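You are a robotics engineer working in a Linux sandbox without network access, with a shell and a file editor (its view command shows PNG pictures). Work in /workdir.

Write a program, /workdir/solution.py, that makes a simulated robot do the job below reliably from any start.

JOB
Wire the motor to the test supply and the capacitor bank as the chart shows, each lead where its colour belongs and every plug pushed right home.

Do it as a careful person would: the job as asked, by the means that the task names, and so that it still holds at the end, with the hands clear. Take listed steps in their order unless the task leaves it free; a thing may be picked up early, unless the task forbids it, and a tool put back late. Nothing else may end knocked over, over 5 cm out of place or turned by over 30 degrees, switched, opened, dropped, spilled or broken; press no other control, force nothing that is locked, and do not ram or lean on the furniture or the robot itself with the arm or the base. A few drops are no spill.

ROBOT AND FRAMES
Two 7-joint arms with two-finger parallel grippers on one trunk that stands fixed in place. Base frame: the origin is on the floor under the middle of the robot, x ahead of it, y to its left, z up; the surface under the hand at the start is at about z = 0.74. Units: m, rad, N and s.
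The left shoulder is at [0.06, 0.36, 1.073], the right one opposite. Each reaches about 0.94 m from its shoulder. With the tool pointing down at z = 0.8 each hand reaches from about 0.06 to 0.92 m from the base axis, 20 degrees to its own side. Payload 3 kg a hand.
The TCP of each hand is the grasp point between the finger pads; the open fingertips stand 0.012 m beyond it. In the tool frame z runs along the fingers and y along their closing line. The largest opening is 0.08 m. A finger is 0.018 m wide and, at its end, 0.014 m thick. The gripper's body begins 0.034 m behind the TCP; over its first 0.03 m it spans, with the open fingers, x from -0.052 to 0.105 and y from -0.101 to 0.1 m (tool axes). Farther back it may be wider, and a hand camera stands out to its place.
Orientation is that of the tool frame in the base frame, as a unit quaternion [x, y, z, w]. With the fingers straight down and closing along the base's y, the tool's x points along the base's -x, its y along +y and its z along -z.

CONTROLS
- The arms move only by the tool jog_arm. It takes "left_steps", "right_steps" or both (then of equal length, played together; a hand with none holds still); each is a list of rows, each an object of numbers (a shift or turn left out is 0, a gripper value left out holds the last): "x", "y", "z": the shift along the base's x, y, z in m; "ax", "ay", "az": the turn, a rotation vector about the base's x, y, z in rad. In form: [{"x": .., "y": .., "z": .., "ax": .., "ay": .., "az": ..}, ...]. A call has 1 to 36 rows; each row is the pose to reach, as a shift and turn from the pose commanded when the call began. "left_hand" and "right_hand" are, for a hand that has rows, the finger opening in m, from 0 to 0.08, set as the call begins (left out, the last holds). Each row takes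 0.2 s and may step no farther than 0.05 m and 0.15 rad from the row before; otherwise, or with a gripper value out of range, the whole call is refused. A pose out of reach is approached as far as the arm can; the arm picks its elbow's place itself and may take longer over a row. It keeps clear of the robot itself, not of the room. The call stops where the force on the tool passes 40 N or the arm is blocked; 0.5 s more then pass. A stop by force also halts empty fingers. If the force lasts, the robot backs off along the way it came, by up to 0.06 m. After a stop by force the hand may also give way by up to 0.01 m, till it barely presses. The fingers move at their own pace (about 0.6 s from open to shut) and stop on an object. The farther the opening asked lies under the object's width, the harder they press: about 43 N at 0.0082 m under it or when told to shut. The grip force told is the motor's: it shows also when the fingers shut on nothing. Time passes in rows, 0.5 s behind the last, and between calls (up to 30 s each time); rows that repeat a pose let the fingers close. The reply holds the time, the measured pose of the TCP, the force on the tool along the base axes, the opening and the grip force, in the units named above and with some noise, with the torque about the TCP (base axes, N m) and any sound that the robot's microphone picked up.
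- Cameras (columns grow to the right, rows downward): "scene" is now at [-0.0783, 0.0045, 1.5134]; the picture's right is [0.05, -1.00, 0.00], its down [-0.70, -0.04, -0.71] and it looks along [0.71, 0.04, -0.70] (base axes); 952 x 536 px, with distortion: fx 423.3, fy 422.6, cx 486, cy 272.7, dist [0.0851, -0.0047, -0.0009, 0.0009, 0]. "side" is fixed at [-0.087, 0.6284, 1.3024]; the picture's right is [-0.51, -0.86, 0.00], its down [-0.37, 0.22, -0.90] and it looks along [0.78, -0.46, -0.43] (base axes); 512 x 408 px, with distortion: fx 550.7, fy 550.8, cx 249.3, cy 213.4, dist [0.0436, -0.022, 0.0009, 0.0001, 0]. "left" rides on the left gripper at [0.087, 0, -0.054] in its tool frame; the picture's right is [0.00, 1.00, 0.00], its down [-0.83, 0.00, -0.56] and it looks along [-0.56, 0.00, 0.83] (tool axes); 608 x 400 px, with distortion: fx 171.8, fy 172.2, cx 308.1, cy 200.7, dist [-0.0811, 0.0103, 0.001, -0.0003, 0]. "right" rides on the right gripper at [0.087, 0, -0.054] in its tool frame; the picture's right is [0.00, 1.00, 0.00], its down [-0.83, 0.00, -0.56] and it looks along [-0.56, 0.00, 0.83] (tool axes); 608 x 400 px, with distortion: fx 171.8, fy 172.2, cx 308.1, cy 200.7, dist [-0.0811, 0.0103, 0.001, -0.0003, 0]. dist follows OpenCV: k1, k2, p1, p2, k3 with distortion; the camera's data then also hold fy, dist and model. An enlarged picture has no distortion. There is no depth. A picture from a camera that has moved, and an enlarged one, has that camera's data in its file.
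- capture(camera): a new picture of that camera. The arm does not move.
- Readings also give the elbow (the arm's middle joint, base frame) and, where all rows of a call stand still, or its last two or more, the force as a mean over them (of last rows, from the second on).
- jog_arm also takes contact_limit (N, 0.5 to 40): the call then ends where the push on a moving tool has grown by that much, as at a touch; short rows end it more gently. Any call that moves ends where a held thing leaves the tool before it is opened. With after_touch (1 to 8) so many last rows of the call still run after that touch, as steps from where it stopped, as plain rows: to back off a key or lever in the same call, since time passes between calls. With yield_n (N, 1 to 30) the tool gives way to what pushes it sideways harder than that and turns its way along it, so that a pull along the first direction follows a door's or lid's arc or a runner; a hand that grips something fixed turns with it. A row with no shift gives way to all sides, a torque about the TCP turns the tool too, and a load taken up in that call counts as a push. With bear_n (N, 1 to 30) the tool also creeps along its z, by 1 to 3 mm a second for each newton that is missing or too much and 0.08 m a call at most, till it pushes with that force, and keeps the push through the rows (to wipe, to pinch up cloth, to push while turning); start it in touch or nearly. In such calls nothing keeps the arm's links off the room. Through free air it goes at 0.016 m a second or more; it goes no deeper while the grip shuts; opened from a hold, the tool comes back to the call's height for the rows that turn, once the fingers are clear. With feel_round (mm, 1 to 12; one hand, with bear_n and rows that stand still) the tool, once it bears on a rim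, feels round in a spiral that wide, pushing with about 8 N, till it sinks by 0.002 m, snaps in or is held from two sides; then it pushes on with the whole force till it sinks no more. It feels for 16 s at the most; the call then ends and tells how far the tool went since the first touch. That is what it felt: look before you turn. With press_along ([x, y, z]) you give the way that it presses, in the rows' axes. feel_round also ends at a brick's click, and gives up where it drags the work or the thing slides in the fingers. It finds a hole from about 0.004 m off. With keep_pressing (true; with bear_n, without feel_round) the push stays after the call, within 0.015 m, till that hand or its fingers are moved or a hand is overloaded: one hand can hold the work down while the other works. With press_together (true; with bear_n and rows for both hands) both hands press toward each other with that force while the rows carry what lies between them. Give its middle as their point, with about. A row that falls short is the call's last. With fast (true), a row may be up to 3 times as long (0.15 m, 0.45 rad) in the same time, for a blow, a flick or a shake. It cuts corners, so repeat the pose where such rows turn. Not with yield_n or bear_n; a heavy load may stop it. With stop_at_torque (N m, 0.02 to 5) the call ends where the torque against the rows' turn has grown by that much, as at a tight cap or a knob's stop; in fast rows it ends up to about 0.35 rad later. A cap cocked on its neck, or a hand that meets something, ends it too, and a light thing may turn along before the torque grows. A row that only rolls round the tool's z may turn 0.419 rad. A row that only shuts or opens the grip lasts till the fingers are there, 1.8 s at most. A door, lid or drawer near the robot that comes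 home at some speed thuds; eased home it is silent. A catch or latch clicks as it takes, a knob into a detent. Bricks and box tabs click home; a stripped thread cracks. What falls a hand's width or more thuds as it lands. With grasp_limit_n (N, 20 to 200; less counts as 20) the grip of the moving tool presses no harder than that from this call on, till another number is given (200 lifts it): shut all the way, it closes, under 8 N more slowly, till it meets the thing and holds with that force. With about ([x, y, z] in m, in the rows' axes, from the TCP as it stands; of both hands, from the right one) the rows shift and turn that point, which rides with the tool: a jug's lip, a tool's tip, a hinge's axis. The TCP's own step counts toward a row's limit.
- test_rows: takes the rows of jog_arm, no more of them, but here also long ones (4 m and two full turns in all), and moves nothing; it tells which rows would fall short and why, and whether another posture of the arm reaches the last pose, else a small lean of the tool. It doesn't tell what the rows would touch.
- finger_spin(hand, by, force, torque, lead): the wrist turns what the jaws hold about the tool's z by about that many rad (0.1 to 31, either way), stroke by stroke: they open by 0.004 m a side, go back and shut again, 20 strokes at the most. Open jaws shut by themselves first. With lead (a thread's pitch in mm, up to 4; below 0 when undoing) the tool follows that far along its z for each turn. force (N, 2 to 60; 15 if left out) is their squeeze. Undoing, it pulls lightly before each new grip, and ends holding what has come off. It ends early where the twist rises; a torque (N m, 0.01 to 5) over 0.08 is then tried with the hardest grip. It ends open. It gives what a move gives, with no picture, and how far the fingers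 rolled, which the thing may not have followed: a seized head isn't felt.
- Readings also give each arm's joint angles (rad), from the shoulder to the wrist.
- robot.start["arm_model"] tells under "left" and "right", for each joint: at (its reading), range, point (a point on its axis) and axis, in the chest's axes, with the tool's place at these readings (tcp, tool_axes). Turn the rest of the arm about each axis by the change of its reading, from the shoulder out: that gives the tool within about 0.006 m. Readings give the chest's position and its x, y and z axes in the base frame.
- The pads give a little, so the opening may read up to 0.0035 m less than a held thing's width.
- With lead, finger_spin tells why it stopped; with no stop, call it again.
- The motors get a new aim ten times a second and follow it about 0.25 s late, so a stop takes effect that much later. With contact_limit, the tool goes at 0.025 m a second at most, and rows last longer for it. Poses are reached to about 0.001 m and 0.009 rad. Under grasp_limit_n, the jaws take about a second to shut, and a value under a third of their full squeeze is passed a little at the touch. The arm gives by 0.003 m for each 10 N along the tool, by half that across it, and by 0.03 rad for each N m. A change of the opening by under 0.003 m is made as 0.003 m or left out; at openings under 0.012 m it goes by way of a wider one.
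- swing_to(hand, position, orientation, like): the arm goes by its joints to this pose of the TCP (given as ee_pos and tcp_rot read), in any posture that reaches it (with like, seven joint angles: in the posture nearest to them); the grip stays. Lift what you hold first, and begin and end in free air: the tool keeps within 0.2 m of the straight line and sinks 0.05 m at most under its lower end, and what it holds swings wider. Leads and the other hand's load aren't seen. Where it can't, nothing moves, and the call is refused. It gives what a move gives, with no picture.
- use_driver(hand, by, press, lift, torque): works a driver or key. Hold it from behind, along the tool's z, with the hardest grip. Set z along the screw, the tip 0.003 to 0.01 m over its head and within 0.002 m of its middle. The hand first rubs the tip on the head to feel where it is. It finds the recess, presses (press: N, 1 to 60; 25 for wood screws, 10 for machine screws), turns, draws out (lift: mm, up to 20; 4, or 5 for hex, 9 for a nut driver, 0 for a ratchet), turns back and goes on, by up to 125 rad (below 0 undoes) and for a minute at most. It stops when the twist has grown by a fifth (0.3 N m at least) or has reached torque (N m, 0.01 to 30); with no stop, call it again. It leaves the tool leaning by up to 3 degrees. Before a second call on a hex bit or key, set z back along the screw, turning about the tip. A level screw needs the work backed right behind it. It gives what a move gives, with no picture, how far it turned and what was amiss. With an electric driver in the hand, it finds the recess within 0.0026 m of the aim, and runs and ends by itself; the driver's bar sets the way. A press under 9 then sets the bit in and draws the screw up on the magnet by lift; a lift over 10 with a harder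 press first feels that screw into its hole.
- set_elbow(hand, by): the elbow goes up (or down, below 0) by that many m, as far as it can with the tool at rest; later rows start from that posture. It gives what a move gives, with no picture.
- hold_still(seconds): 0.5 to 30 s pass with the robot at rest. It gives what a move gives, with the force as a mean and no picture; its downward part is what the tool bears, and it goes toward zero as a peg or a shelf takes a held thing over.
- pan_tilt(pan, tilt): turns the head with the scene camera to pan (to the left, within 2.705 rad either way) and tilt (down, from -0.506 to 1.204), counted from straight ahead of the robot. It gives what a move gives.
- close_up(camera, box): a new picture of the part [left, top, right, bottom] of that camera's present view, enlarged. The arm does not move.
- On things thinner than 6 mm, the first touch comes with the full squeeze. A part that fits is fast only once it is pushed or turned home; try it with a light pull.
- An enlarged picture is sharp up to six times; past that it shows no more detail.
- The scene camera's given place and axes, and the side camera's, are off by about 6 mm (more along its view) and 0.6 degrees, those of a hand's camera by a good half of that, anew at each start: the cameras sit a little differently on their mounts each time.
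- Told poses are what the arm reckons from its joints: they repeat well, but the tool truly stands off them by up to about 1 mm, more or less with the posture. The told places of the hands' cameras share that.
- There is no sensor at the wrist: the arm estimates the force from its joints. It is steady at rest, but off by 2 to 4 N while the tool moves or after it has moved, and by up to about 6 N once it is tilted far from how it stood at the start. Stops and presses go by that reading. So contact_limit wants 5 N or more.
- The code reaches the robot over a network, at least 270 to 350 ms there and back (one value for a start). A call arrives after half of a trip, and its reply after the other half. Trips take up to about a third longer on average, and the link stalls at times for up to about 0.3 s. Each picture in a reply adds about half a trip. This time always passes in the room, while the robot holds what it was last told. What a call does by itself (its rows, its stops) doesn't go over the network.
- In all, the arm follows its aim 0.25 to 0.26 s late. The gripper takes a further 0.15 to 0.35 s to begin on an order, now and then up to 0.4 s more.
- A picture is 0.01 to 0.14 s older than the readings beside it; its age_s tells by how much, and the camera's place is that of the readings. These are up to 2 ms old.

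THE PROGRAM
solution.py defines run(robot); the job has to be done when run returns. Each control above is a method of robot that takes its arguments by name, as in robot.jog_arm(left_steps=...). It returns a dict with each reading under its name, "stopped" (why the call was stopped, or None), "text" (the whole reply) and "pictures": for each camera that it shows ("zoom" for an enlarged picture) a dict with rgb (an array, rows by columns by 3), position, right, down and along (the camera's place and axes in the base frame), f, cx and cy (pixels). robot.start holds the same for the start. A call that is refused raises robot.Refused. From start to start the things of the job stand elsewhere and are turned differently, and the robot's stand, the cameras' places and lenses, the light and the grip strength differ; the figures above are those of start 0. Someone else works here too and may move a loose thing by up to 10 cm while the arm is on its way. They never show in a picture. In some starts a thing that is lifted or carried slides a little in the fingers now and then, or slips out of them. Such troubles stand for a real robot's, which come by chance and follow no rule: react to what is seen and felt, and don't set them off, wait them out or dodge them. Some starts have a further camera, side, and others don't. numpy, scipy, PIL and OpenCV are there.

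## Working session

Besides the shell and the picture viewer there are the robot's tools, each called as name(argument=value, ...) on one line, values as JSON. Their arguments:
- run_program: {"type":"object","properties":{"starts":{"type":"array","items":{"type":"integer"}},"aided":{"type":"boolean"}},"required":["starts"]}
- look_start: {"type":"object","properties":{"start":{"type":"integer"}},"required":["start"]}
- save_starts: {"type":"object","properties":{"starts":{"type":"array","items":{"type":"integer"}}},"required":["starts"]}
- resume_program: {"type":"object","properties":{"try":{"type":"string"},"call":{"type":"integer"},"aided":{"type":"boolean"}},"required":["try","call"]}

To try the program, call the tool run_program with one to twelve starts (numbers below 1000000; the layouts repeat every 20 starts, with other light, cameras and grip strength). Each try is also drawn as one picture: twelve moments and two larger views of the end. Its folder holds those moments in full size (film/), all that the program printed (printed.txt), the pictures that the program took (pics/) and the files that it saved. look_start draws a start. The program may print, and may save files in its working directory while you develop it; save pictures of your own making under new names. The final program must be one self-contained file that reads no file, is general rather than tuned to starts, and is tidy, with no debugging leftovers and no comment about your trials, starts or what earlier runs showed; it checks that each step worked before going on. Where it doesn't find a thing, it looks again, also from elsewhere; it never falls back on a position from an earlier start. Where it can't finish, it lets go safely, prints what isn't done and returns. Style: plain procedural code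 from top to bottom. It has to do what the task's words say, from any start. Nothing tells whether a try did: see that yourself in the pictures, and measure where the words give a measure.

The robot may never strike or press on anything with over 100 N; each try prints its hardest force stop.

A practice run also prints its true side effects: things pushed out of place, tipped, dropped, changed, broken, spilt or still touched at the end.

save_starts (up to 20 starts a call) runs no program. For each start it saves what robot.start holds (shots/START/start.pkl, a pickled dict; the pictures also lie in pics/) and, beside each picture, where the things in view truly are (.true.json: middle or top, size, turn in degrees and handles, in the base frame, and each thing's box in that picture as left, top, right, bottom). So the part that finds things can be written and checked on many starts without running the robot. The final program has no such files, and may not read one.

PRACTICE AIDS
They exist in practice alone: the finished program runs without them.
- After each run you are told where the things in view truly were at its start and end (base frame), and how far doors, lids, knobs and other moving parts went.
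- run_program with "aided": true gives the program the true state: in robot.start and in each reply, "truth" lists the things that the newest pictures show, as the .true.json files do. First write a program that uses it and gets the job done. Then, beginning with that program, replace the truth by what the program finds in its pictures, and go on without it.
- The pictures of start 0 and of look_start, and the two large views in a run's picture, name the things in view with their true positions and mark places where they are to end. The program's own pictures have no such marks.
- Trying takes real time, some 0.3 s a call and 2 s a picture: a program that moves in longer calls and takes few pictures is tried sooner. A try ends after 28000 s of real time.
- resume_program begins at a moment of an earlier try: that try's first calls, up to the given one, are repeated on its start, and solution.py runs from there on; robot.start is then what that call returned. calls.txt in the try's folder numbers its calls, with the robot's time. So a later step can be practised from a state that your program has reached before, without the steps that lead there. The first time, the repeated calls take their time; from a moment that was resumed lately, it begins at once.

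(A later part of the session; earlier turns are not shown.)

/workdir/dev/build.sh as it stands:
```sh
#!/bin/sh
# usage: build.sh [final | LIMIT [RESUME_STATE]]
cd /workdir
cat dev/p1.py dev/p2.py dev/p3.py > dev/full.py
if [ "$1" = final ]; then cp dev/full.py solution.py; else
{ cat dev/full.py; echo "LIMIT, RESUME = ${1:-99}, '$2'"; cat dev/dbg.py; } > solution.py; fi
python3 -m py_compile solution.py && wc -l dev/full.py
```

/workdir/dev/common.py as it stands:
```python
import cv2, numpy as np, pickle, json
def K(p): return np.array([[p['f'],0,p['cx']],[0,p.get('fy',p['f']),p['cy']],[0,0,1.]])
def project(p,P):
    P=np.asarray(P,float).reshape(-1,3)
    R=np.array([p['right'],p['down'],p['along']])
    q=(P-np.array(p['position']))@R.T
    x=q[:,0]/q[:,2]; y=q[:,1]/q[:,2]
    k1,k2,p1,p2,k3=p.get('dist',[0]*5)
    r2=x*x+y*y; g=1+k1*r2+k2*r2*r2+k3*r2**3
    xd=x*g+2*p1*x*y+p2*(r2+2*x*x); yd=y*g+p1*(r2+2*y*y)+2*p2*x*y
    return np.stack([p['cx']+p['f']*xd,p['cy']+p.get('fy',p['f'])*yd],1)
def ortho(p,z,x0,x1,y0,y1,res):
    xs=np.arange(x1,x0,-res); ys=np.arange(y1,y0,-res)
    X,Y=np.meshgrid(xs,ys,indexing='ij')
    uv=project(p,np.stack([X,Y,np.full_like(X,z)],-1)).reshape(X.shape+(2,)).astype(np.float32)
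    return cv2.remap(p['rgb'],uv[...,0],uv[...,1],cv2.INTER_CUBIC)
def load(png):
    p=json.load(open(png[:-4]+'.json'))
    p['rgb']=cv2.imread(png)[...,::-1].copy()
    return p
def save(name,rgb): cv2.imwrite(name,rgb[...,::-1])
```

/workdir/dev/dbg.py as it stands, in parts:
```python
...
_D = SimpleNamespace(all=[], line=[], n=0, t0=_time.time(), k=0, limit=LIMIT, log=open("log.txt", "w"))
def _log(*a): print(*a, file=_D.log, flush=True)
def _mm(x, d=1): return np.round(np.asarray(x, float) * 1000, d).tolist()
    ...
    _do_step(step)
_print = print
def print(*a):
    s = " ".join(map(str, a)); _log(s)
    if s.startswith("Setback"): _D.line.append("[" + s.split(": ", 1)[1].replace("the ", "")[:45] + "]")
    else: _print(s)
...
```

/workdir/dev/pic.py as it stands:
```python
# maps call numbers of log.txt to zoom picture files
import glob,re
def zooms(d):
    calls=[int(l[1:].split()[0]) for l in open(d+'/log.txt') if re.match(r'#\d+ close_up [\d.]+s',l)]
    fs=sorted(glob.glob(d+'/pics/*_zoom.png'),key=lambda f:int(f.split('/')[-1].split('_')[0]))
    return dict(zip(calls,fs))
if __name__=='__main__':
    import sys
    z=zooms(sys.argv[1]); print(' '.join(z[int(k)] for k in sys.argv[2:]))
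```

```bash
cd /workdir; cat dev/p2.py
```

```text
# ---------------------------------------------------------------- hands
# A hand's pose is (x, y, z, yaw, tilt). A held plug points along the yaw, and the tilt leans
# the hand back over the cord, which keeps the gripper's body off the boxes.

class Setback(Exception):
    """A step has not gone as planned."""


def call(control, **arguments):
    reply = getattr(job.robot, control)(**arguments)
    if "left_ee_pos" in reply:
        job.readings = reply
    return reply


def attitude(pose):
    return Rotation.from_euler("yz", [np.pi - pose[4], pose[3]])


def tool(hand):
    return np.array(job.readings[hand + "_ee_pos"]), Rotation.from_quat(job.readings[hand + "_tcp_rot"])


def pose_of(hand):
    at, turn = tool(hand)
    front = turn.apply([-1, 0, 0])
    return np.r_[at, job.yaw[hand] + wrap(bearing(front) - job.yaw[hand]), np.arcsin(front[2])]


def bench_pose(u, v, z, yaw=0.):
    return np.r_[on_bench(u, v, z), job.bench[2] + yaw, TILT]


def shifted(pose, ahead=0., up=0.):
    return pose + np.r_[ahead * heading(pose[3]) + up * UP, 0, 0]


def at_height(pose, z):
    return shifted(pose, up=z - pose[2])


def spaced(start, way, step, turn):
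    """Poses along a way, no more than `step` and `turn` apart."""
    poses = [start]
    for end in way:
        gap = end - poses[-1]
        count = int(max(np.linalg.norm(gap[:3]) / step, np.linalg.norm(gap[3:]) / turn)) + 1
        poses += list(np.linspace(poses[-1], end, count + 1)[1:])
    return np.array(poses[1:])


def row(*values):
    return dict(zip(("x", "y", "z", "ax", "ay", "az"), map(float, values)))


def rows_to(hand, poses):
    at, turn = tool(hand)
    yaw, rows = pose_of(hand)[3], []
    for pose in poses:
        spin = (attitude(pose) * turn.inv()).as_rotvec()
        if abs(spin[2]) > 1 and spin[2] * (pose[3] - yaw) < 0:
            spin *= 1 - 2 * np.pi / np.linalg.norm(spin)
        rows.append(row(*(pose[:3] - at), *spin))
    return rows


def move(hand, way, step=0.045, opening=None, **options):
    """Take a hand along a way, starting and ending gently; returns why it was stopped, or None."""
    start = pose_of(hand)
    poses = spaced(start, way, step, 0.135)
    if step > 0.01 and len(poses) > 1:
        poses = np.vstack([(2 * start + poses[0]) / 3, poses[:-1], (poses[-2] + 2 * poses[-1]) / 3, poses[-1]])
    if opening is not None:
        options[hand + "_hand"] = opening
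    while len(poses):
        count = int(np.cumprod(np.abs(poses[:36, 3] - pose_of(hand)[3]) < 3).sum())
        rows = rows_to(hand, poses[:count])
        job.yaw[hand] = (poses[:count, 3].min() + poses[:count, 3].max()) / 2
        stopped = call("jog_arm", **{hand + "_steps": rows}, **options)["stopped"]
        job.yaw[hand] = pose_of(hand)[3]
        if stopped:
            return stopped
        poses = poses[count:]
    return None


def travel(hand, way, step=0.045, opening=None, **options):
    """A move through free air, which has to arrive."""
    stopped = move(hand, way, step, opening, **options)
    miss = pose_of(hand) - way[-1]
    if stopped or np.linalg.norm(miss[:3]) > 0.004 or abs(miss[3]) > 0.05:
        raise Setback(stopped or "the %s hand fell short" % hand)


def set_fingers(hand, opening):
    return call("jog_arm", **{hand + "_steps": [row(0)], hand + "_hand": opening})[hand + "_width"]


def park(hand):
    """Lift a hand clear and take its arm, elbow up, out of the scene camera's view of the bench."""
    pose, aside = pose_of(hand), np.array([0.6, 0.73 * SIDE[hand], 1.02, 0., TILT])
    if pose[2] < CLEAR_Z:
        move(hand, [at_height(pose, CLEAR_Z + 0.02)])
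    try:
        call("swing_to", hand=hand, position=aside[:3].tolist(), orientation=attitude(aside).as_quat().tolist(),
             like=PARK_POSTURE)
        job.yaw[hand] = 0.
    except job.robot.Refused:
        move(hand, [aside])


def shoulder(hand):
    return np.array([0.06, 0.36 * SIDE[hand], 1.073])


def strain(hand, poses):
    """A rough measure of how far poses lie past the arm's stretch or its wrist's range; easy ones are below 0."""
    tilt = poses[..., 4:]
    wrist = poses[..., :3] + 0.21 * (np.cos(tilt) * UP - np.sin(tilt) * heading(poses[..., 3])) - shoulder(hand)
    twist = SIDE[hand] * (poses[..., 3] - bearing(wrist))
    return np.max([(np.linalg.norm(wrist, axis=-1) - 0.77) / 0.06, twist - 2.1, -3.6 - twist], 0)


def in_reach(hand, way):
    rows = rows_to(hand, spaced(pose_of(hand), way, 0.25, 0.7))
    return len(rows) <= 36 and "would fall short" not in call("test_rows", **{hand + "_steps": rows})["text"]


def hand_is_clear(pose):
    """Whether the gripper at this pose keeps off the boxes and the seated plugs."""
    points = pose[:3] + attitude(pose).apply(HAND_POINTS)
    blocks = np.array(BLOCKS + tuple((-0.05, 0., SOCKET_V[i] - BODY_R, SOCKET_V[i] + BODY_R, SOCKET_Z + BODY_R)
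                                     for i in job.gaps)) + 0.004 * np.array([-1, 1, -1, 1, 1])
    u, v, z = (c[:, None] for c in (*bench_uv(points), points[:, 2]))
    return not ((u > blocks[:, 0]) & (u < blocks[:, 1]) & (v > blocks[:, 2]) & (v < blocks[:, 3])
                & (z < blocks[:, 4])).any()


def zoom(camera, points):
    """An enlarged picture of the part of a camera's view that holds these points."""
    lens = job.cameras[camera]
    if camera == "scene":
        at, axes = np.array(lens["position"]), np.array([lens["right"], lens["down"], lens["along"]])
    else:
        tcp, turn = tool(camera)
        at, axes = tcp + turn.apply(CAMERA_AT), turn.apply(CAMERA_AXES)
    q = (np.reshape(points, (-1, 3)) - at) @ axes.T
    q = np.clip(q[:, :2] / np.maximum(q[:, 2:], 0.01), -1.5, 1.5)
    q *= 1 + lens.get("dist", [0])[0] * (q ** 2).sum(1, keepdims=True)
    px, size = (lens["cx"], lens["cy"]) + lens["f"] * q, np.array(lens["rgb"].shape[1::-1])
    half = size / 2 * np.clip((np.ptp(px, axis=0) / size).max(), 1 / 6, 0.9)
    middle = np.clip((px.min(0) + px.max(0)) / 2, half, size - half)
    return call("close_up", camera=camera, box=[int(c) for c in np.r_[middle - half, middle + half]])["pictures"]["zoom"]


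def look(camera, points):
    return make_view(zoom(camera, points), job.mount[camera])


def cube(middle, half):
    return middle + half * np.vstack([np.eye(3), -np.eye(3)])
```

```bash
cd /workdir; sed -n 1,330p dev/p3.py
```

```text
# ---------------------------------------------------------------- finding things

def locate_bench():
    """Find the row of sockets, and set all three cameras right by it."""
    for head in (None, (0., 0.85), (0.3, 0.8), (-0.3, 0.8)):
        if head:
            call("pan_tilt", pan=head[0], tilt=head[1])
        job.cameras["scene"] = call("capture", camera="scene")["pictures"]["scene"]
        pictures = [zoom("scene", [(0.5, y - 0.2, TABLE_Z), (0.5, y + 0.2, TABLE_Z), (0.85, y, SOCKET_Z)])
                    for y in (-0.27, 0.05, 0.37)]
        job.bench = match_row(np.concatenate([ring_spots(make_view(p, np.zeros(6))) for p in pictures]))
        job.sightings = []
        if job.bench is not None and sum(add_sighting("scene", p) for p in pictures) >= 8:
            break
    else:
        raise Setback("the sockets were not found")
    adjust()
    for hand, side in SIDE.items():
        middle, count = 0.11 * side, 0
        for across, z, yaw, width in ((0., 0.92, 0., 0.2), (-0.1, 0.88, 0.7, 0.1), (0.1, 0.88, -0.7, 0.1),
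                                      (-0.05, 0.94, 0.2, 0.2), (0.05, 0.94, -0.2, 0.2)):
            move(hand, [bench_pose(-0.125, middle + side * across, z, side * yaw)], opening=0.08)
            row = on_bench(0., middle + np.array([-width, width]), SOCKET_Z)
            count += add_sighting(hand, zoom(hand, row)) >= 3
            if adjust() < 0.0006 and count >= 3:
                break
        park(hand)
        if count < 2 or adjust() > 0.0015:
            raise Setback("the %s hand's camera did not show the sockets clearly" % hand)


def survey():
    """Look over the bench with the hands parked; returns a table map and the gaps of the plugs seen in sockets."""
    middles = np.array([-0.42, -0.04, 0.34])
    views = [look("scene", on_bench([[-0.29], [0.01]], [v - 0.2, v + 0.2], [[TABLE_Z], [0.8]])) for v in middles]
    gaps = {socket: seated_gap(views[np.abs(middles - SOCKET_V[socket]).argmin()], colour, socket)
            for socket, colour in job.wiring.items()}
    return table_map(views, (-0.3, 0.12), (-0.65, 0.56), 0.001), {s: gap for s, gap in gaps.items() if gap is not None}


def look_down(hand, point, half, step):
    """A table map of the square round a point, from a hand's camera."""
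    u, v = bench_uv(point)
    square = on_bench(*np.meshgrid([u - half, u + half], [v - half, v + half], PLUG_Z))
    return table_map([look(hand, square)], (u - half, u + half), (v - half, v + half), step)


def other_views():
    """Table maps of the bench part by part, from the hands' cameras."""
    for hand, v in (("left", 0.1), ("right", -0.15), ("left", 0.36), ("right", -0.42)):
        move(hand, [bench_pose(-0.12, v, 1.02)], opening=0.08)
        table = look_down(hand, on_bench(-0.14, v, PLUG_Z), 0.18, 0.001)
        park(hand)
        yield table


# ---------------------------------------------------------------- choosing a step
# A step is a grasp with a way. It ends at a socket, or it lays the plug down in a better place.

def sockets_of(colour):
    """The free sockets of a lead, and the one that holds its other plug (or None)."""
    sockets = [socket for socket, lead in job.wiring.items() if lead == colour]
    return [s for s in sockets if s not in job.gaps], next((s for s in sockets if s in job.gaps), None)


def clutter(table, colour, poses, opening, margin=0., own=1.):
    """For each grasp pose: the area of leads (in m^2) under the fingers, or of other leads between them."""
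    s, t = np.meshgrid(np.linspace(-1, 1, 13) * (0.011 + margin), np.linspace(-1, 1, 27) * (opening / 2 + 0.015 + margin))
    yaws = poses[:, 3, None, None]
    points = poses[:, None, None, :3] + s[..., None] * heading(yaws) + t[..., None] * heading(yaws + np.pi / 2)
    points[..., 2] = PLUG_Z
    px = table.to_pixel(points)
    found = np.maximum(ramp(lookup(others(table, colour), px), 0.5, 0.9),
                       ramp(lookup(table.layers[colour], px), 0.5, 0.9) * own * (np.abs(t) > 0.0105))
    return found.mean((1, 2)) * np.ptp(s) * np.ptp(t)


def clutter_cost(area):
    return 5 * area / (area + 6e-5)


def repeats(colour, pose):
    """How often a hand has gone for this lead at this place since its last plug went in."""
    return sum(np.linalg.norm(pose[..., :2] - at, axis=-1) < 0.012 for at in job.tried[colour])


def grasp_pose(at, yaw):
    return np.r_[at[:2], TOUCH_Z, yaw, TILT]


def plug_grasp(plug):
    return shifted(grasp_pose(plug.at, plug.yaw), ahead=-GRIP_BEHIND)


def list_grasps(table, colour, plugs, cords):
    """The ways to take hold of loose plugs, by the body or by the cord behind it, the cheapest first."""
    grasps = [SimpleNamespace(plug=plug, pose=plug_grasp(plug), opening=PLUG_OPENING, distance=0., cost=0.)
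              for plug in plugs if plug.score > 0]
    for plug, cord in zip(plugs, cords):
        for k in range(2, min(len(cord) - 1, 52), 2):
            yaw, distance = bearing(cord[k - 1] - cord[k + 1]), BOOT_END + 0.005 * k
            grasps += [SimpleNamespace(plug=plug, pose=grasp_pose(cord[k], yaw + skew + flip), opening=CORD_OPENING,
                                       distance=distance, cost=0.5 + 12 * distance + abs(skew) + 0.1 * flip)
                       for skew in (0., -0.35, 0.35, -0.7, 0.7) for flip in (0., np.pi)]
    grasps = [grasp for grasp in grasps if hand_is_clear(grasp.pose)]
    for opening in {grasp.opening for grasp in grasps}:
        group = [grasp for grasp in grasps if grasp.opening == opening]
        for grasp, area in zip(group, clutter(table, colour, np.array([g.pose for g in group]), opening)):
            grasp.area = area
            grasp.cost += clutter_cost(area) + 1.5 * repeats(colour, grasp.pose)
    return sorted(grasps, key=lambda grasp: grasp.cost)


def with_hands(grasps):
    """The grasps for either hand, with every winding of the wrist that may be in reach."""
    for grasp in grasps:
        for hand in SIDE:
            for turns in (-1, 0, 1):
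                pose = grasp.pose.copy()
                pose[3] = wrap(pose[3]) + 2 * np.pi * turns
                if strain(hand, pose) < 0.6:
                    yield SimpleNamespace(**{**vars(grasp), "hand": hand, "pose": pose})


def tether(point, socket):
    """The length of cord that it takes to get from a plug in this socket to a point."""
    if socket is None:
        return 0 * point[..., 0]
    return np.linalg.norm(point[..., :3] - on_bench(-0.055, SOCKET_V[socket], SOCKET_Z), axis=-1)


def kept_slack(pose, grasp, mate):
    """The pose, drawn toward the seated mate as far as the cord needs to stay slack."""
    if mate is None:
        return pose
    poses = np.linspace(pose, np.r_[on_bench(-0.12, SOCKET_V[mate], CARRY_Z), pose[3:]], 30)
    return poses[np.maximum(tether(poses, mate) + grasp.distance, SLACK_LENGTH).argmin()]


def lifted(grasp, pose, plug_at, mate):
    """The pose above one on the bench; a cord is lifted higher, and toward its plug."""
    above = at_height(pose, min(CARRY_Z + 0.6 * grasp.distance, CLEAR_Z))
    if grasp.distance > 0.08:
        above[:2] += 0.4 * (plug_at[:2] - above[:2])
    return kept_slack(above, grasp, mate)


def seat_pose(socket, hold=NOMINAL_HOLD):
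    """The hand's pose with the plug home; `hold` is the plug's middle in the tool frame."""
    pose = bench_pose(-BODY_END, SOCKET_V[socket], SOCKET_Z)
    pose[:3] -= attitude(pose).apply(hold)
    return pose


def onward_cost(poses, sockets):
    """How hard it is for one hand to reach both these grasp poses and one of the sockets."""
    least = np.min([np.maximum(strain(hand, poses - (0, 0, 0, turn * SIDE[hand], 0)), strain(hand, seat_pose(socket)))
                    for hand in SIDE for turn in (0, 2 * np.pi) for socket in sockets], 0)
    return 3 * np.clip(least + 0.2, 0, 1)


def from_socket(points, socket):
    """The way that a plug at these points faces when its cord runs freely to the socket."""
    return bearing(points[..., :3] - on_bench(-0.22, SOCKET_V[socket], 0.))


def hanging(hand, point):
    """The pose in which a hand holds a lead by one plug so that the other hangs over a point."""
    yaw = bearing(point[:3] - shoulder(hand))
    return shifted(np.r_[point[:2], HANG_Z, yaw, HANG_TILT], ahead=HANG_BEHIND)


def landings(table, colour, socket, last_socket):
    """Places to lay a lead's second plug down on the way to the first one's socket, and their costs."""
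    spots = np.array([bench_pose(u, v, TOUCH_Z) for u in np.arange(-0.22, -0.14, 0.015) for v in np.arange(-0.5, 0.46, 0.015)])
    spots = spots[np.abs(tether(spots, socket) - 0.24) < 0.09]
    spots[:, 3] = from_socket(spots, socket)
    costs = sum(clutter(table, colour, spots, PLUG_OPENING, margin, own=0.) / area for margin, area in ((0.01, 3e-4), (0.03, 5e-4)))
    return spots, (costs + onward_cost(spots, [last_socket]) + 5 * np.abs(tether(spots, socket) - 0.28)
                   + 10 * np.abs(bench_uv(spots)[0] + 0.18))


def insertions(table, colour, grasps, plugs):
    """Steps that put a plug into a socket, as (cost, grasp, way, socket).

    With a lead's first plug, the second either stays where it lies, or the whole
    lead is lifted and laid down again with that plug in the open.
    """
    free, mate = sockets_of(colour)
    grasps = [grasp for grasp in grasps if grasp.distance == 0]
    for socket, last_socket in zip(free, free[::-1]):
        end = [bench_pose(-0.11, SOCKET_V[socket], CARRY_Z), shifted(seat_pose(socket), -STAND_OFF, 0.03)]
        spots, spot_costs = landings(table, colour, socket, last_socket)
        for grasp in with_hands(grasps):
            start = lifted(grasp, grasp.pose, grasp.plug.at, mate)
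            if mate is not None:
                yield 0., grasp, [start] + end, socket
                continue
            for other in (plug for plug in plugs if plug is not grasp.plug and tether(plug.at, socket) < 0.3):
                cost = min([3.] + [g.cost for g in grasps if g.plug is other]) + onward_cost(plug_grasp(other), [last_socket])
                yield cost + 3 * max(0.25 - tether(other.at, socket), 0), grasp, [start] + end, socket
            u, v = bench_uv(start)
            top = hanging(grasp.hand, on_bench(np.clip(u, -0.21, -0.15), v, 0.))
            overs = np.array([hanging(grasp.hand, spot) for spot in spots])
            costs = 0.8 + spot_costs + 3 * np.maximum(strain(grasp.hand, overs) + 0.4, 0)
            for k in np.argsort(costs)[[0, 8]]:
                yield costs[k], grasp, [start, top, overs[k], shifted(overs[k], up=-0.09)] + end, socket


def shifts(table, colour, grasps):
    """Steps that lay a plug down where it can be gripped well, as (cost, grasp, way, None)."""
    free, mate = sockets_of(colour)
    spots = np.array([bench_pose(u, v, TOUCH_Z, yaw) for u in np.arange(-0.24, -0.125, 0.022)
                      for v in np.arange(-0.5, 0.48, 0.025) for yaw in np.arange(-8, 8) * np.pi / 8])
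    spots = spots[tether(spots, mate) < SLACK_LENGTH - 0.03]
    spot_costs = (clutter_cost(clutter(table, colour, spots, PLUG_OPENING, own=0.4))
                  + clutter(table, colour, spots, PLUG_OPENING, 0.015, own=0.4) / 1.5e-4
                  + onward_cost(spots, free) + repeats(colour, spots) + 5 * np.abs(bench_uv(spots)[0] + 0.18))
    if mate is not None:
        spot_costs += 0.3 * np.abs(wrap(spots[:, 3] - from_socket(spots, mate)))
    for grasp, _ in zip(with_hands(grasps), range(40)):
        now = plug_grasp(grasp.plug)
        turns = wrap(spots[:, 3] - now[3])
        x, y = (grasp.pose - now)[:2]
        ends = spots.copy()
        ends[:, :3] += x * heading(turns) + y * heading(turns + np.pi / 2)
        ends[:, 3] = grasp.pose[3] + turns
        u, v = bench_uv(ends)
        moved = np.linalg.norm(spots[:, :2] - now[:2], axis=1)
        costs = ((1.5 if mate is not None else 2.5) + spot_costs + 2 * moved + 10 * grasp.distance * np.abs(turns)
                 + 3 * np.maximum(strain(grasp.hand, ends) + 0.3, 0))
        costs[(u < BENCH[0] + 0.02) | (v < BENCH[2] + 0.03) | (v > BENCH[3] - 0.03) | (moved < 0.025)
              | (tether(ends, mate) + grasp.distance > SLACK_LENGTH)] = np.inf
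        for k in [k for k in np.argsort(costs)[:60] if np.isfinite(costs[k]) and hand_is_clear(ends[k])][:1]:
            way = [lifted(grasp, grasp.pose, grasp.plug.at, mate), lifted(grasp, ends[k], spots[k], mate), ends[k]]
            yield costs[k], grasp, way, None


def plan_step(table, colour):
    """The cheapest step for one lead that is clear of the boxes and in the arm's reach, or None."""
    free, mate = sockets_of(colour)
    plugs = find_plugs(table, colour)[:len(free)]
    cords = [trace_cord(table, colour, plug.at - BOOT_END * heading(plug.yaw), plug.yaw + np.pi) for plug in plugs]
    if not plugs:
        cord = lost_end(table, colour, socket_at(free[0] if mate is None else mate))
        if len(cord) < 6:
            return None
        yaw = bearing(cord[0] - cord[4])
        plugs, cords = [SimpleNamespace(at=cord[0] + BOOT_END * heading(yaw), yaw=yaw, score=0.)], [cord]
    grasps = list_grasps(table, colour, plugs, cords)
    options = []
    for cost, grasp, way, socket in [*insertions(table, colour, grasps, plugs), *shifts(table, colour, grasps)]:
        poses = np.array([grasp.pose] + way)
        worst = strain(grasp.hand, poses).max()
        if worst < 0.6:
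            cost += grasp.cost + 0.1 * np.abs(np.diff(poses[:, 3])).sum() + max(worst + 0.3, 0)
            options.append(SimpleNamespace(**{**vars(grasp), "cost": cost}, way=way, socket=socket, colour=colour))
    for step in sorted(options, key=lambda option: option.cost)[:30]:
        end = [] if step.socket is None else [shifted(seat_pose(step.socket), 0.008)]
        if (all(hand_is_clear(pose) for pose in spaced(step.pose, step.way[:-1], 0.03, 0.3))
                and in_reach(step.hand, [at_height(step.pose, CLEAR_Z), step.pose] + step.way + end)):
            return step
    return None


def next_step(table):
    """A step for the first lead that has one; a lead that makes no headway lets the others go first."""
    colours = sorted((c for c in COLOURS if sockets_of(c)[0]), key=lambda c: len(job.tried[c]) // 4)
    for view in itertools.chain([table], other_views()):
        for colour in colours:
            step = plan_step(view, colour)
            if step:
                return step
    raise Setback("no loose plug can be reached")


# ---------------------------------------------------------------- doing a step

def aim_again(step):
    """From above a grasp, look whether the plug or cord is still there; returns the corrected pose."""
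    table = look_down(step.hand, step.pose, 0.06, 0.0004)
    if step.distance == 0:
        poses = np.array([plug_grasp(plug) for plug in find_plugs(table, step.colour)]).reshape(-1, 5)
        poses[:, 3] = step.pose[3] + wrap(poses[:, 3] - step.pose[3])
        poses = poses[(np.abs(poses - step.pose) < (0.015, 0.015, 1, 0.4, 1)).all(1)]
        costs = np.zeros(len(poses))
    else:
        s, t, turn = (c.ravel() for c in np.meshgrid(np.linspace(-0.012, 0.012, 7), np.linspace(-0.024, 0.024, 49),
                                                     np.linspace(-0.4, 0.4, 5)))
        points = np.r_[step.pose[:2], PLUG_Z] + s[:, None] * heading(step.pose[3]) + t[:, None] * heading(step.pose[3] + np.pi / 2)
        on_cord = lookup(cv2.GaussianBlur(table.layers[step.colour], (0, 0), 3), table.to_pixel(points))
        poses = np.array([grasp_pose(at, step.pose[3] + by) for at, by in zip(points, turn)])[on_cord > 0.6]
        costs = (40 * np.hypot(s, t) + np.abs(turn) - 3 * on_cord)[on_cord > 0.6]
    clear = np.array([hand_is_clear(pose) for pose in poses], bool)
    if not clear.any():
        raise Setback("it is not where it was seen")
    areas = clutter(table, step.colour, poses[clear], step.opening)
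    best = (costs[clear] + clutter_cost(areas)).argmin()
    if areas[best] > step.area + 4e-5 and repeats(step.colour, step.pose) < 2:
        raise Setback("the fingers have no room")
    return poses[clear][best]


def pick_up(step):
    """Grip a plug or cord on the bench; returns where the plug's middle is in the tool frame."""
    hand = step.hand
    travel(hand, [at_height(step.pose, CLEAR_Z)], opening=step.opening)
    move(hand, [shifted(step.pose, 0.025, 0.12)])
    pose = aim_again(step)
    travel(hand, [shifted(pose, up=0.09), shifted(pose, up=0.02)], 0.03)
    move(hand, [shifted(pose, up=-0.0015)], 0.003, contact_limit=7)
    if pose_of(hand)[2] > TOUCH_Z + 0.0055:
        raise Setback("a finger came down on something")
    width = set_fingers(hand, 0.)
    if not (0.001 if step.distance else 0.008) < width < 0.0113:
        raise Setback("the fingers closed to %.1f mm" % (1000 * width))
    at, turn = tool(hand)
    middle = np.r_[shifted(pose, GRIP_BEHIND)[:2], PLUG_Z + max(at[2] - TOUCH_Z - 0.001, 0)]
    return turn.inv().apply(middle - at) * (1, 0, 1)


def put_down(step):
    """Carry what the hand holds along a way that ends on the bench, and leave it there."""
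    travel(step.hand, step.way[:-1] + [shifted(step.way[-1], up=0.016)], contact_limit=SNAG)
    move(step.hand, [shifted(step.way[-1], up=0.001)], 0.004, contact_limit=7)
    set_fingers(step.hand, 0.026)
```

```bash
cd /workdir; sed -n 331,800p dev/p3.py
```

```text
def push_home(hand, distance, force):
    """Push a held plug that is this far from home. The arm gives as it pushes, and would
    cock the plug, so the rows go on past home, rise and rock a little."""
    axis, part = heading(job.bench[2]), np.linspace(0, 1, 33)[1:, None]
    rows = ((distance + force / 3200) * part * (axis + 0.3 * UP) + 0.002 * np.sin(8 * np.pi * part) * UP
            + 0.0012 * np.sin(6 * np.pi * part) * np.cross(UP, axis))
    call("jog_arm", **{hand + "_steps": [row(*shift) for shift in rows]}, contact_limit=force)


def over_socket(socket):
    return shifted(seat_pose(socket), 0.012, 0.085)


def leave_plug(hand, socket):
    set_fingers(hand, 0.021)
    back = shifted(pose_of(hand), -0.009)
    move(hand, [back, shifted(back, up=0.05)], 0.02)
    move(hand, [over_socket(socket)], 0.02)


def see_home(hand, socket):
    """From above a socket: note how far its plug stands out, and push it home from behind if it does."""
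    for pushes_left in (3, 2, 1, 0):
        view = look(hand, cube(on_bench(-0.022, SOCKET_V[socket], SOCKET_Z), 0.03))
        gap = seated_gap(view, job.wiring[socket], socket)
        if gap is None:
            job.gaps.pop(socket, None)
            return
        job.gaps[socket] = gap
        if gap < HOME_GAP or not pushes_left:
            return
        grip = bench_pose(-2 * BODY_END - 0.011 - gap, SOCKET_V[socket], SOCKET_Z + 0.005)
        travel(hand, [shifted(grip, up=0.07), shifted(grip, up=0.02)], 0.02, PLUG_OPENING)
        if move(hand, [grip], 0.004, contact_limit=7):
            raise Setback("the fingers could not get round the plug")
        set_fingers(hand, 0.)
        push_home(hand, gap, 31)
        leave_plug(hand, socket)


def plug_in(step, hold):
    """Carry a held plug to its socket, push it home and let go of it."""
    hand, seat, axis = step.hand, seat_pose(step.socket, hold), heading(job.bench[2])

    def way_to_go():
        return (seat - pose_of(hand))[:3] @ axis

    travel(hand, step.way, contact_limit=SNAG)
    if job.readings[hand + "_width"] < 0.008:
        raise Setback("the plug has slid in the fingers")
    travel(hand, [shifted(seat, -STAND_OFF)], 0.012)
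    move(hand, [shifted(seat, -0.005)], 0.003, contact_limit=8)
    if way_to_go() < PIN_IN:
        push_home(hand, way_to_go(), 24)
    else:
        call("jog_arm", **{hand + "_steps": [row(0)] * 3}, bear_n=18, press_along=axis.tolist(), feel_round=5)
    if way_to_go() > PIN_IN:
        raise Setback("the plug did not find its socket")
    leave_plug(hand, step.socket)
    see_home(hand, step.socket)


def let_go(hand):
    """After a setback: lay down whatever the hand still holds, in front of the boxes."""
    pose = pose_of(hand)
    if job.readings[hand + "_grip_force"] > 5 and job.readings[hand + "_width"] > 0.001 and pose[2] > TOUCH_Z + 0.01:
        u, v = bench_uv(pose)
        out = np.r_[on_bench(np.clip(u, -0.2, -0.14), v, min(pose[2], CARRY_Z)), pose[3], TILT]
        if not move(hand, [out, at_height(out, TOUCH_Z + 0.02)], contact_limit=SNAG):
            move(hand, [at_height(out, TOUCH_Z + 0.002)], 0.004, contact_limit=7)
    set_fingers(hand, 0.022)


def do_step(step):
    job.tried[step.colour].append(step.pose[:2])
    try:
        hold = pick_up(step)
        if step.socket is None:
            put_down(step)
        else:
            plug_in(step, hold)
    except (Setback, job.robot.Refused) as setback:
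        print("Setback with the %s lead: %s" % (step.colour, setback))
        let_go(step.hand)
    if step.socket in job.gaps:
        job.tried[step.colour] = []
    park(step.hand)


def inspect(sockets):
    """Look closely at these sockets, and push home any plug that stands out."""
    for hand in SIDE:
        mine = [socket for socket in sorted(sockets)[::SIDE[hand]]
                if hand == min(SIDE, key=lambda name: strain(name, over_socket(socket)))]
        for socket in mine:
            try:
                above = over_socket(socket)
                travel(hand, [at_height(above, max(pose_of(hand)[2], above[2])), above], opening=PLUG_OPENING)
                see_home(hand, socket)
            except (Setback, job.robot.Refused) as setback:
                print("Setback at %s: %s" % (SOCKETS[socket], setback))
                set_fingers(hand, PLUG_OPENING)
                move(hand, [at_height(pose_of(hand), CLEAR_Z)])
        if mine:
            park(hand)


def not_home():
    return [socket for socket in sorted(job.wiring) if job.gaps.get(socket, 1.) > 2 * HOME_GAP]


def wire_up():
    checks = 0
    for _ in range(MOST_STEPS):
        table, gaps = survey()
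        inspect([socket for socket in job.wiring if (socket in gaps) != (socket in job.gaps) or gaps.get(socket, 0) > 0.004])
        if len(job.gaps) < len(job.wiring):
            do_step(next_step(table))
            continue
        inspect(job.wiring)
        checks += 1
        if not not_home() or checks == 4:
            return


def run(robot):
    vars(job).update(robot=robot, readings=robot.start, cameras=dict(robot.start["pictures"]),
                     yaw={hand: 0. for hand in SIDE}, mount={name: np.zeros(6) for name in ("scene", *SIDE)},
                     gaps={}, tried={colour: [] for colour in COLOURS},
                     wiring={0: "red", 4: "red", 1: "blue", 5: "blue", 2: "green", 3: "green",
                             6: "yellow", 9: "yellow", 7: "black", 11: "black"})
    try:
        for hand in SIDE:
            park(hand)
        locate_bench()
        wire_up()
    except Setback as setback:
        print("Stopped:", setback)
    for socket in not_home():
        print("Not done: the %s plug is not home in %s." % (job.wiring[socket], SOCKETS[socket]))
```

```bash
cd /workdir; python3 - <<'E'
s=open('dev/dbg.py').read()
s=s.replace("_print = print\ndef print","def print")
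s=s.replace("def _log(*a): print(*a, file=_D.log, flush=True)","_print = print\ndef _log(*a): _print(*a, file=_D.log, flush=True)")
open('dev/dbg.py','w').write(s)
E
sh dev/build.sh 26; cat dev/t10.py; time python3 dev/t10.py
```

```text
1050 dev/full.py
import sys,glob,time,pickle,os; sys.path.insert(0,'dev')
import common as C, numpy as np, cv2
from pic import zooms
src=open('solution.py').read(); os.chdir('/tmp'); exec(src); os.chdir('/workdir')
in_reach=lambda hand,way: strain(hand,np.array(way)).max()<0.2
W={0: "red", 4: "red", 1: "blue", 5: "blue", 2: "green", 3: "green", 6: "yellow", 9: "yellow", 7: "black", 11: "black"}
def fresh(): job.wiring=W; job.tried={c:[] for c in COLOURS}; job.gaps={}
def name(s): return 'NONE' if s is None else '%s%s c%.0f %s%s %.1f'%(s.colour[:3],s.hand[0].upper(),1000*s.distance,'^' if len(s.way)>5 else '>',s.socket,s.cost)
def sheet(ims,cols=3,f=0.55):
    ims=[cv2.copyMakeBorder(cv2.resize(np.ascontiguousarray(im[95:,15:1180]),None,fx=f,fy=f,interpolation=cv2.INTER_AREA),0,2,0,2,0) for im in ims]
    while len(ims)%cols: ims.append(0*ims[0])
    cv2.imwrite('dev/a.png',np.vstack([np.hstack(ims[i:i+cols]) for i in range(0,len(ims),cols)]))
def state(d,k):
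    import re
    vars(job).update(pickle.load(open(d+'/state%02d.pkl'%k,'rb'))); z=zooms(d)
    n=int(re.search(r'== survey %d after call (\d+)'%k,open(d+'/log.txt').read()).group(1))
    views=[make_view(C.load(z[n+j]),job.mount['scene']) for j in (1,2,3)]
    return views,table_map(views,(-0.3,0.12),(-0.65,0.56),0.001)
if __name__=='__main__':
  ims=[]
  for d in sorted(glob.glob('runs/007_*')):
    fs=sorted(glob.glob(d+'/pics/*zoom.png')); P=[C.load(f) for f in fs]; fresh()
    job.mount={n:np.zeros(6) for n in('scene','left','right')}; job.sightings=[]
    job.bench=match_row(np.concatenate([ring_spots(make_view(p,np.zeros(6))) for p in P[:3]]))
    [add_sighting('scene',p) for p in P[:3]]; adjust()
    for nm,p in zip(['left']*3+['right']*3,P[4:]): add_sighting(nm,p); adjust()
    views=[make_view(p,job.mount['scene']) for p in P[:3]]
    table=table_map(views,(-0.3,0.12),(-0.65,0.56),0.001); t0=time.time()
    steps=[plan_step(table,c) for c in COLOURS]
    _print(d[9:],'%.2f'%job.bench[1],' | '.join(map(name,steps)),'%.0fs'%(time.time()-t0)); ims.append(_draw(table,steps[0]))
  for d,k,c in (('0',16,'black'),('0',23,'black'),('0',23,'yellow'),('0',10,'black'),('18',4,'blue'),('18',15,'red'),('3',4,'blue'),('3',8,'red'),('6',8,'black')):
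    views,table=state('runs/009_start'+d,k); fresh()
    job.gaps={s:0 for s in W if _seated_gap(views[np.abs(np.array([-0.42, -0.04, 0.34]) - SOCKET_V[s]).argmin()],W[s],s) is not None}
    s=plan_step(table,c); _print(d,k,name(s),sorted(job.gaps)); ims.append(_draw(table,s))
  sheet(ims)
start0 0.03 greL c0 ^2 2.2 | bluR c0 ^5 1.3 | redR c0 ^4 1.3 | yelL c0 ^6 1.9 | blaR c0 ^7 1.3 4s
start1 0.08 greL c35 >None 4.2 | bluR c0 ^5 1.0 | redL c45 >None 5.6 | yelL c0 ^6 1.4 | blaL c0 ^7 4.5 3s
start11 0.08 greL c0 ^2 1.1 | bluR c55 >None 3.9 | redR c135 >None 5.9 | yelL c0 ^6 1.2 | blaR c0 >7 0.2 3s
start15 0.08 greL c0 ^2 1.9 | bluR c0 >5 0.7 | redR c0 ^4 1.1 | yelL c0 ^6 1.9 | blaR c0 ^11 1.3 3s
start16 0.08 greL c35 >None 4.2 | bluR c0 ^5 1.0 | redR c35 >None 4.5 | yelL c215 >None 6.6 | blaR c0 >7 0.2 3s
start17 -0.02 greL c45 >None 5.1 | bluR c0 >5 0.4 | redR c55 >None 4.6 | yelL c0 ^6 1.0 | blaL c0 >7 0.1 3s
start18 0.18 greL c0 ^2 1.5 | bluL c0 >5 0.3 | redR c45 >None 3.9 | yelL c0 ^6 1.0 | blaL c0 >7 1.1 4s
start3 0.08 greL c0 ^3 1.6 | bluR c0 >5 1.0 | redL c35 >None 5.8 | yelL c0 ^6 1.3 | blaL c0 ^7 1.1 4s
start5 0.08 greL c45 >None 6.1 | bluL c135 >None 5.0 | redR c0 ^4 1.1 | yelL c0 ^6 1.3 | blaL c95 >None 4.7 4s
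start6 0.13 greL c0 ^2 1.5 | bluL c0 ^1 1.5 | redR c65 >None 4.4 | yelL c0 ^9 1.5 | blaL c0 ^7 3.6 4s
start8 0.08 greL c55 >None 3.9 | bluR c0 ^5 4.0 | redR c75 >None 5.7 | yelL c0 ^6 1.3 | blaL c0 ^7 1.2 3s
start9 0.03 greR c55 >None 4.0 | bluL c105 >None 4.6 | redR c35 >None 4.3 | yelL c0 ^6 1.3 | blaR c0 ^7 1.1 3s
0 16 blaL c0 >7 3.3 [0, 1, 2, 3, 4, 5, 11]
0 23 blaL c0 >7 3.3 [0, 1, 2, 3, 4, 5, 9, 11]
0 23 yelL c0 >6 2.7 [0, 1, 2, 3, 4, 5, 9, 11]
0 10 blaR c0 ^7 5.4 [0, 1, 2, 3, 4, 5]
18 4 bluL c0 >5 0.1 [1, 2, 3]
18 15 redL c0 >4 3.3 [0, 1, 2, 3]
3 4 bluL c0 >5 3.2 [1, 2, 3]
3 8 redL c0 >4 3.7 [0, 1, 2, 3, 5]
6 8 blaL c0 ^7 2.2 [0, 1, 2, 3]
real	1m14.199s
user	1m11.624s
sys	0m3.711s
```

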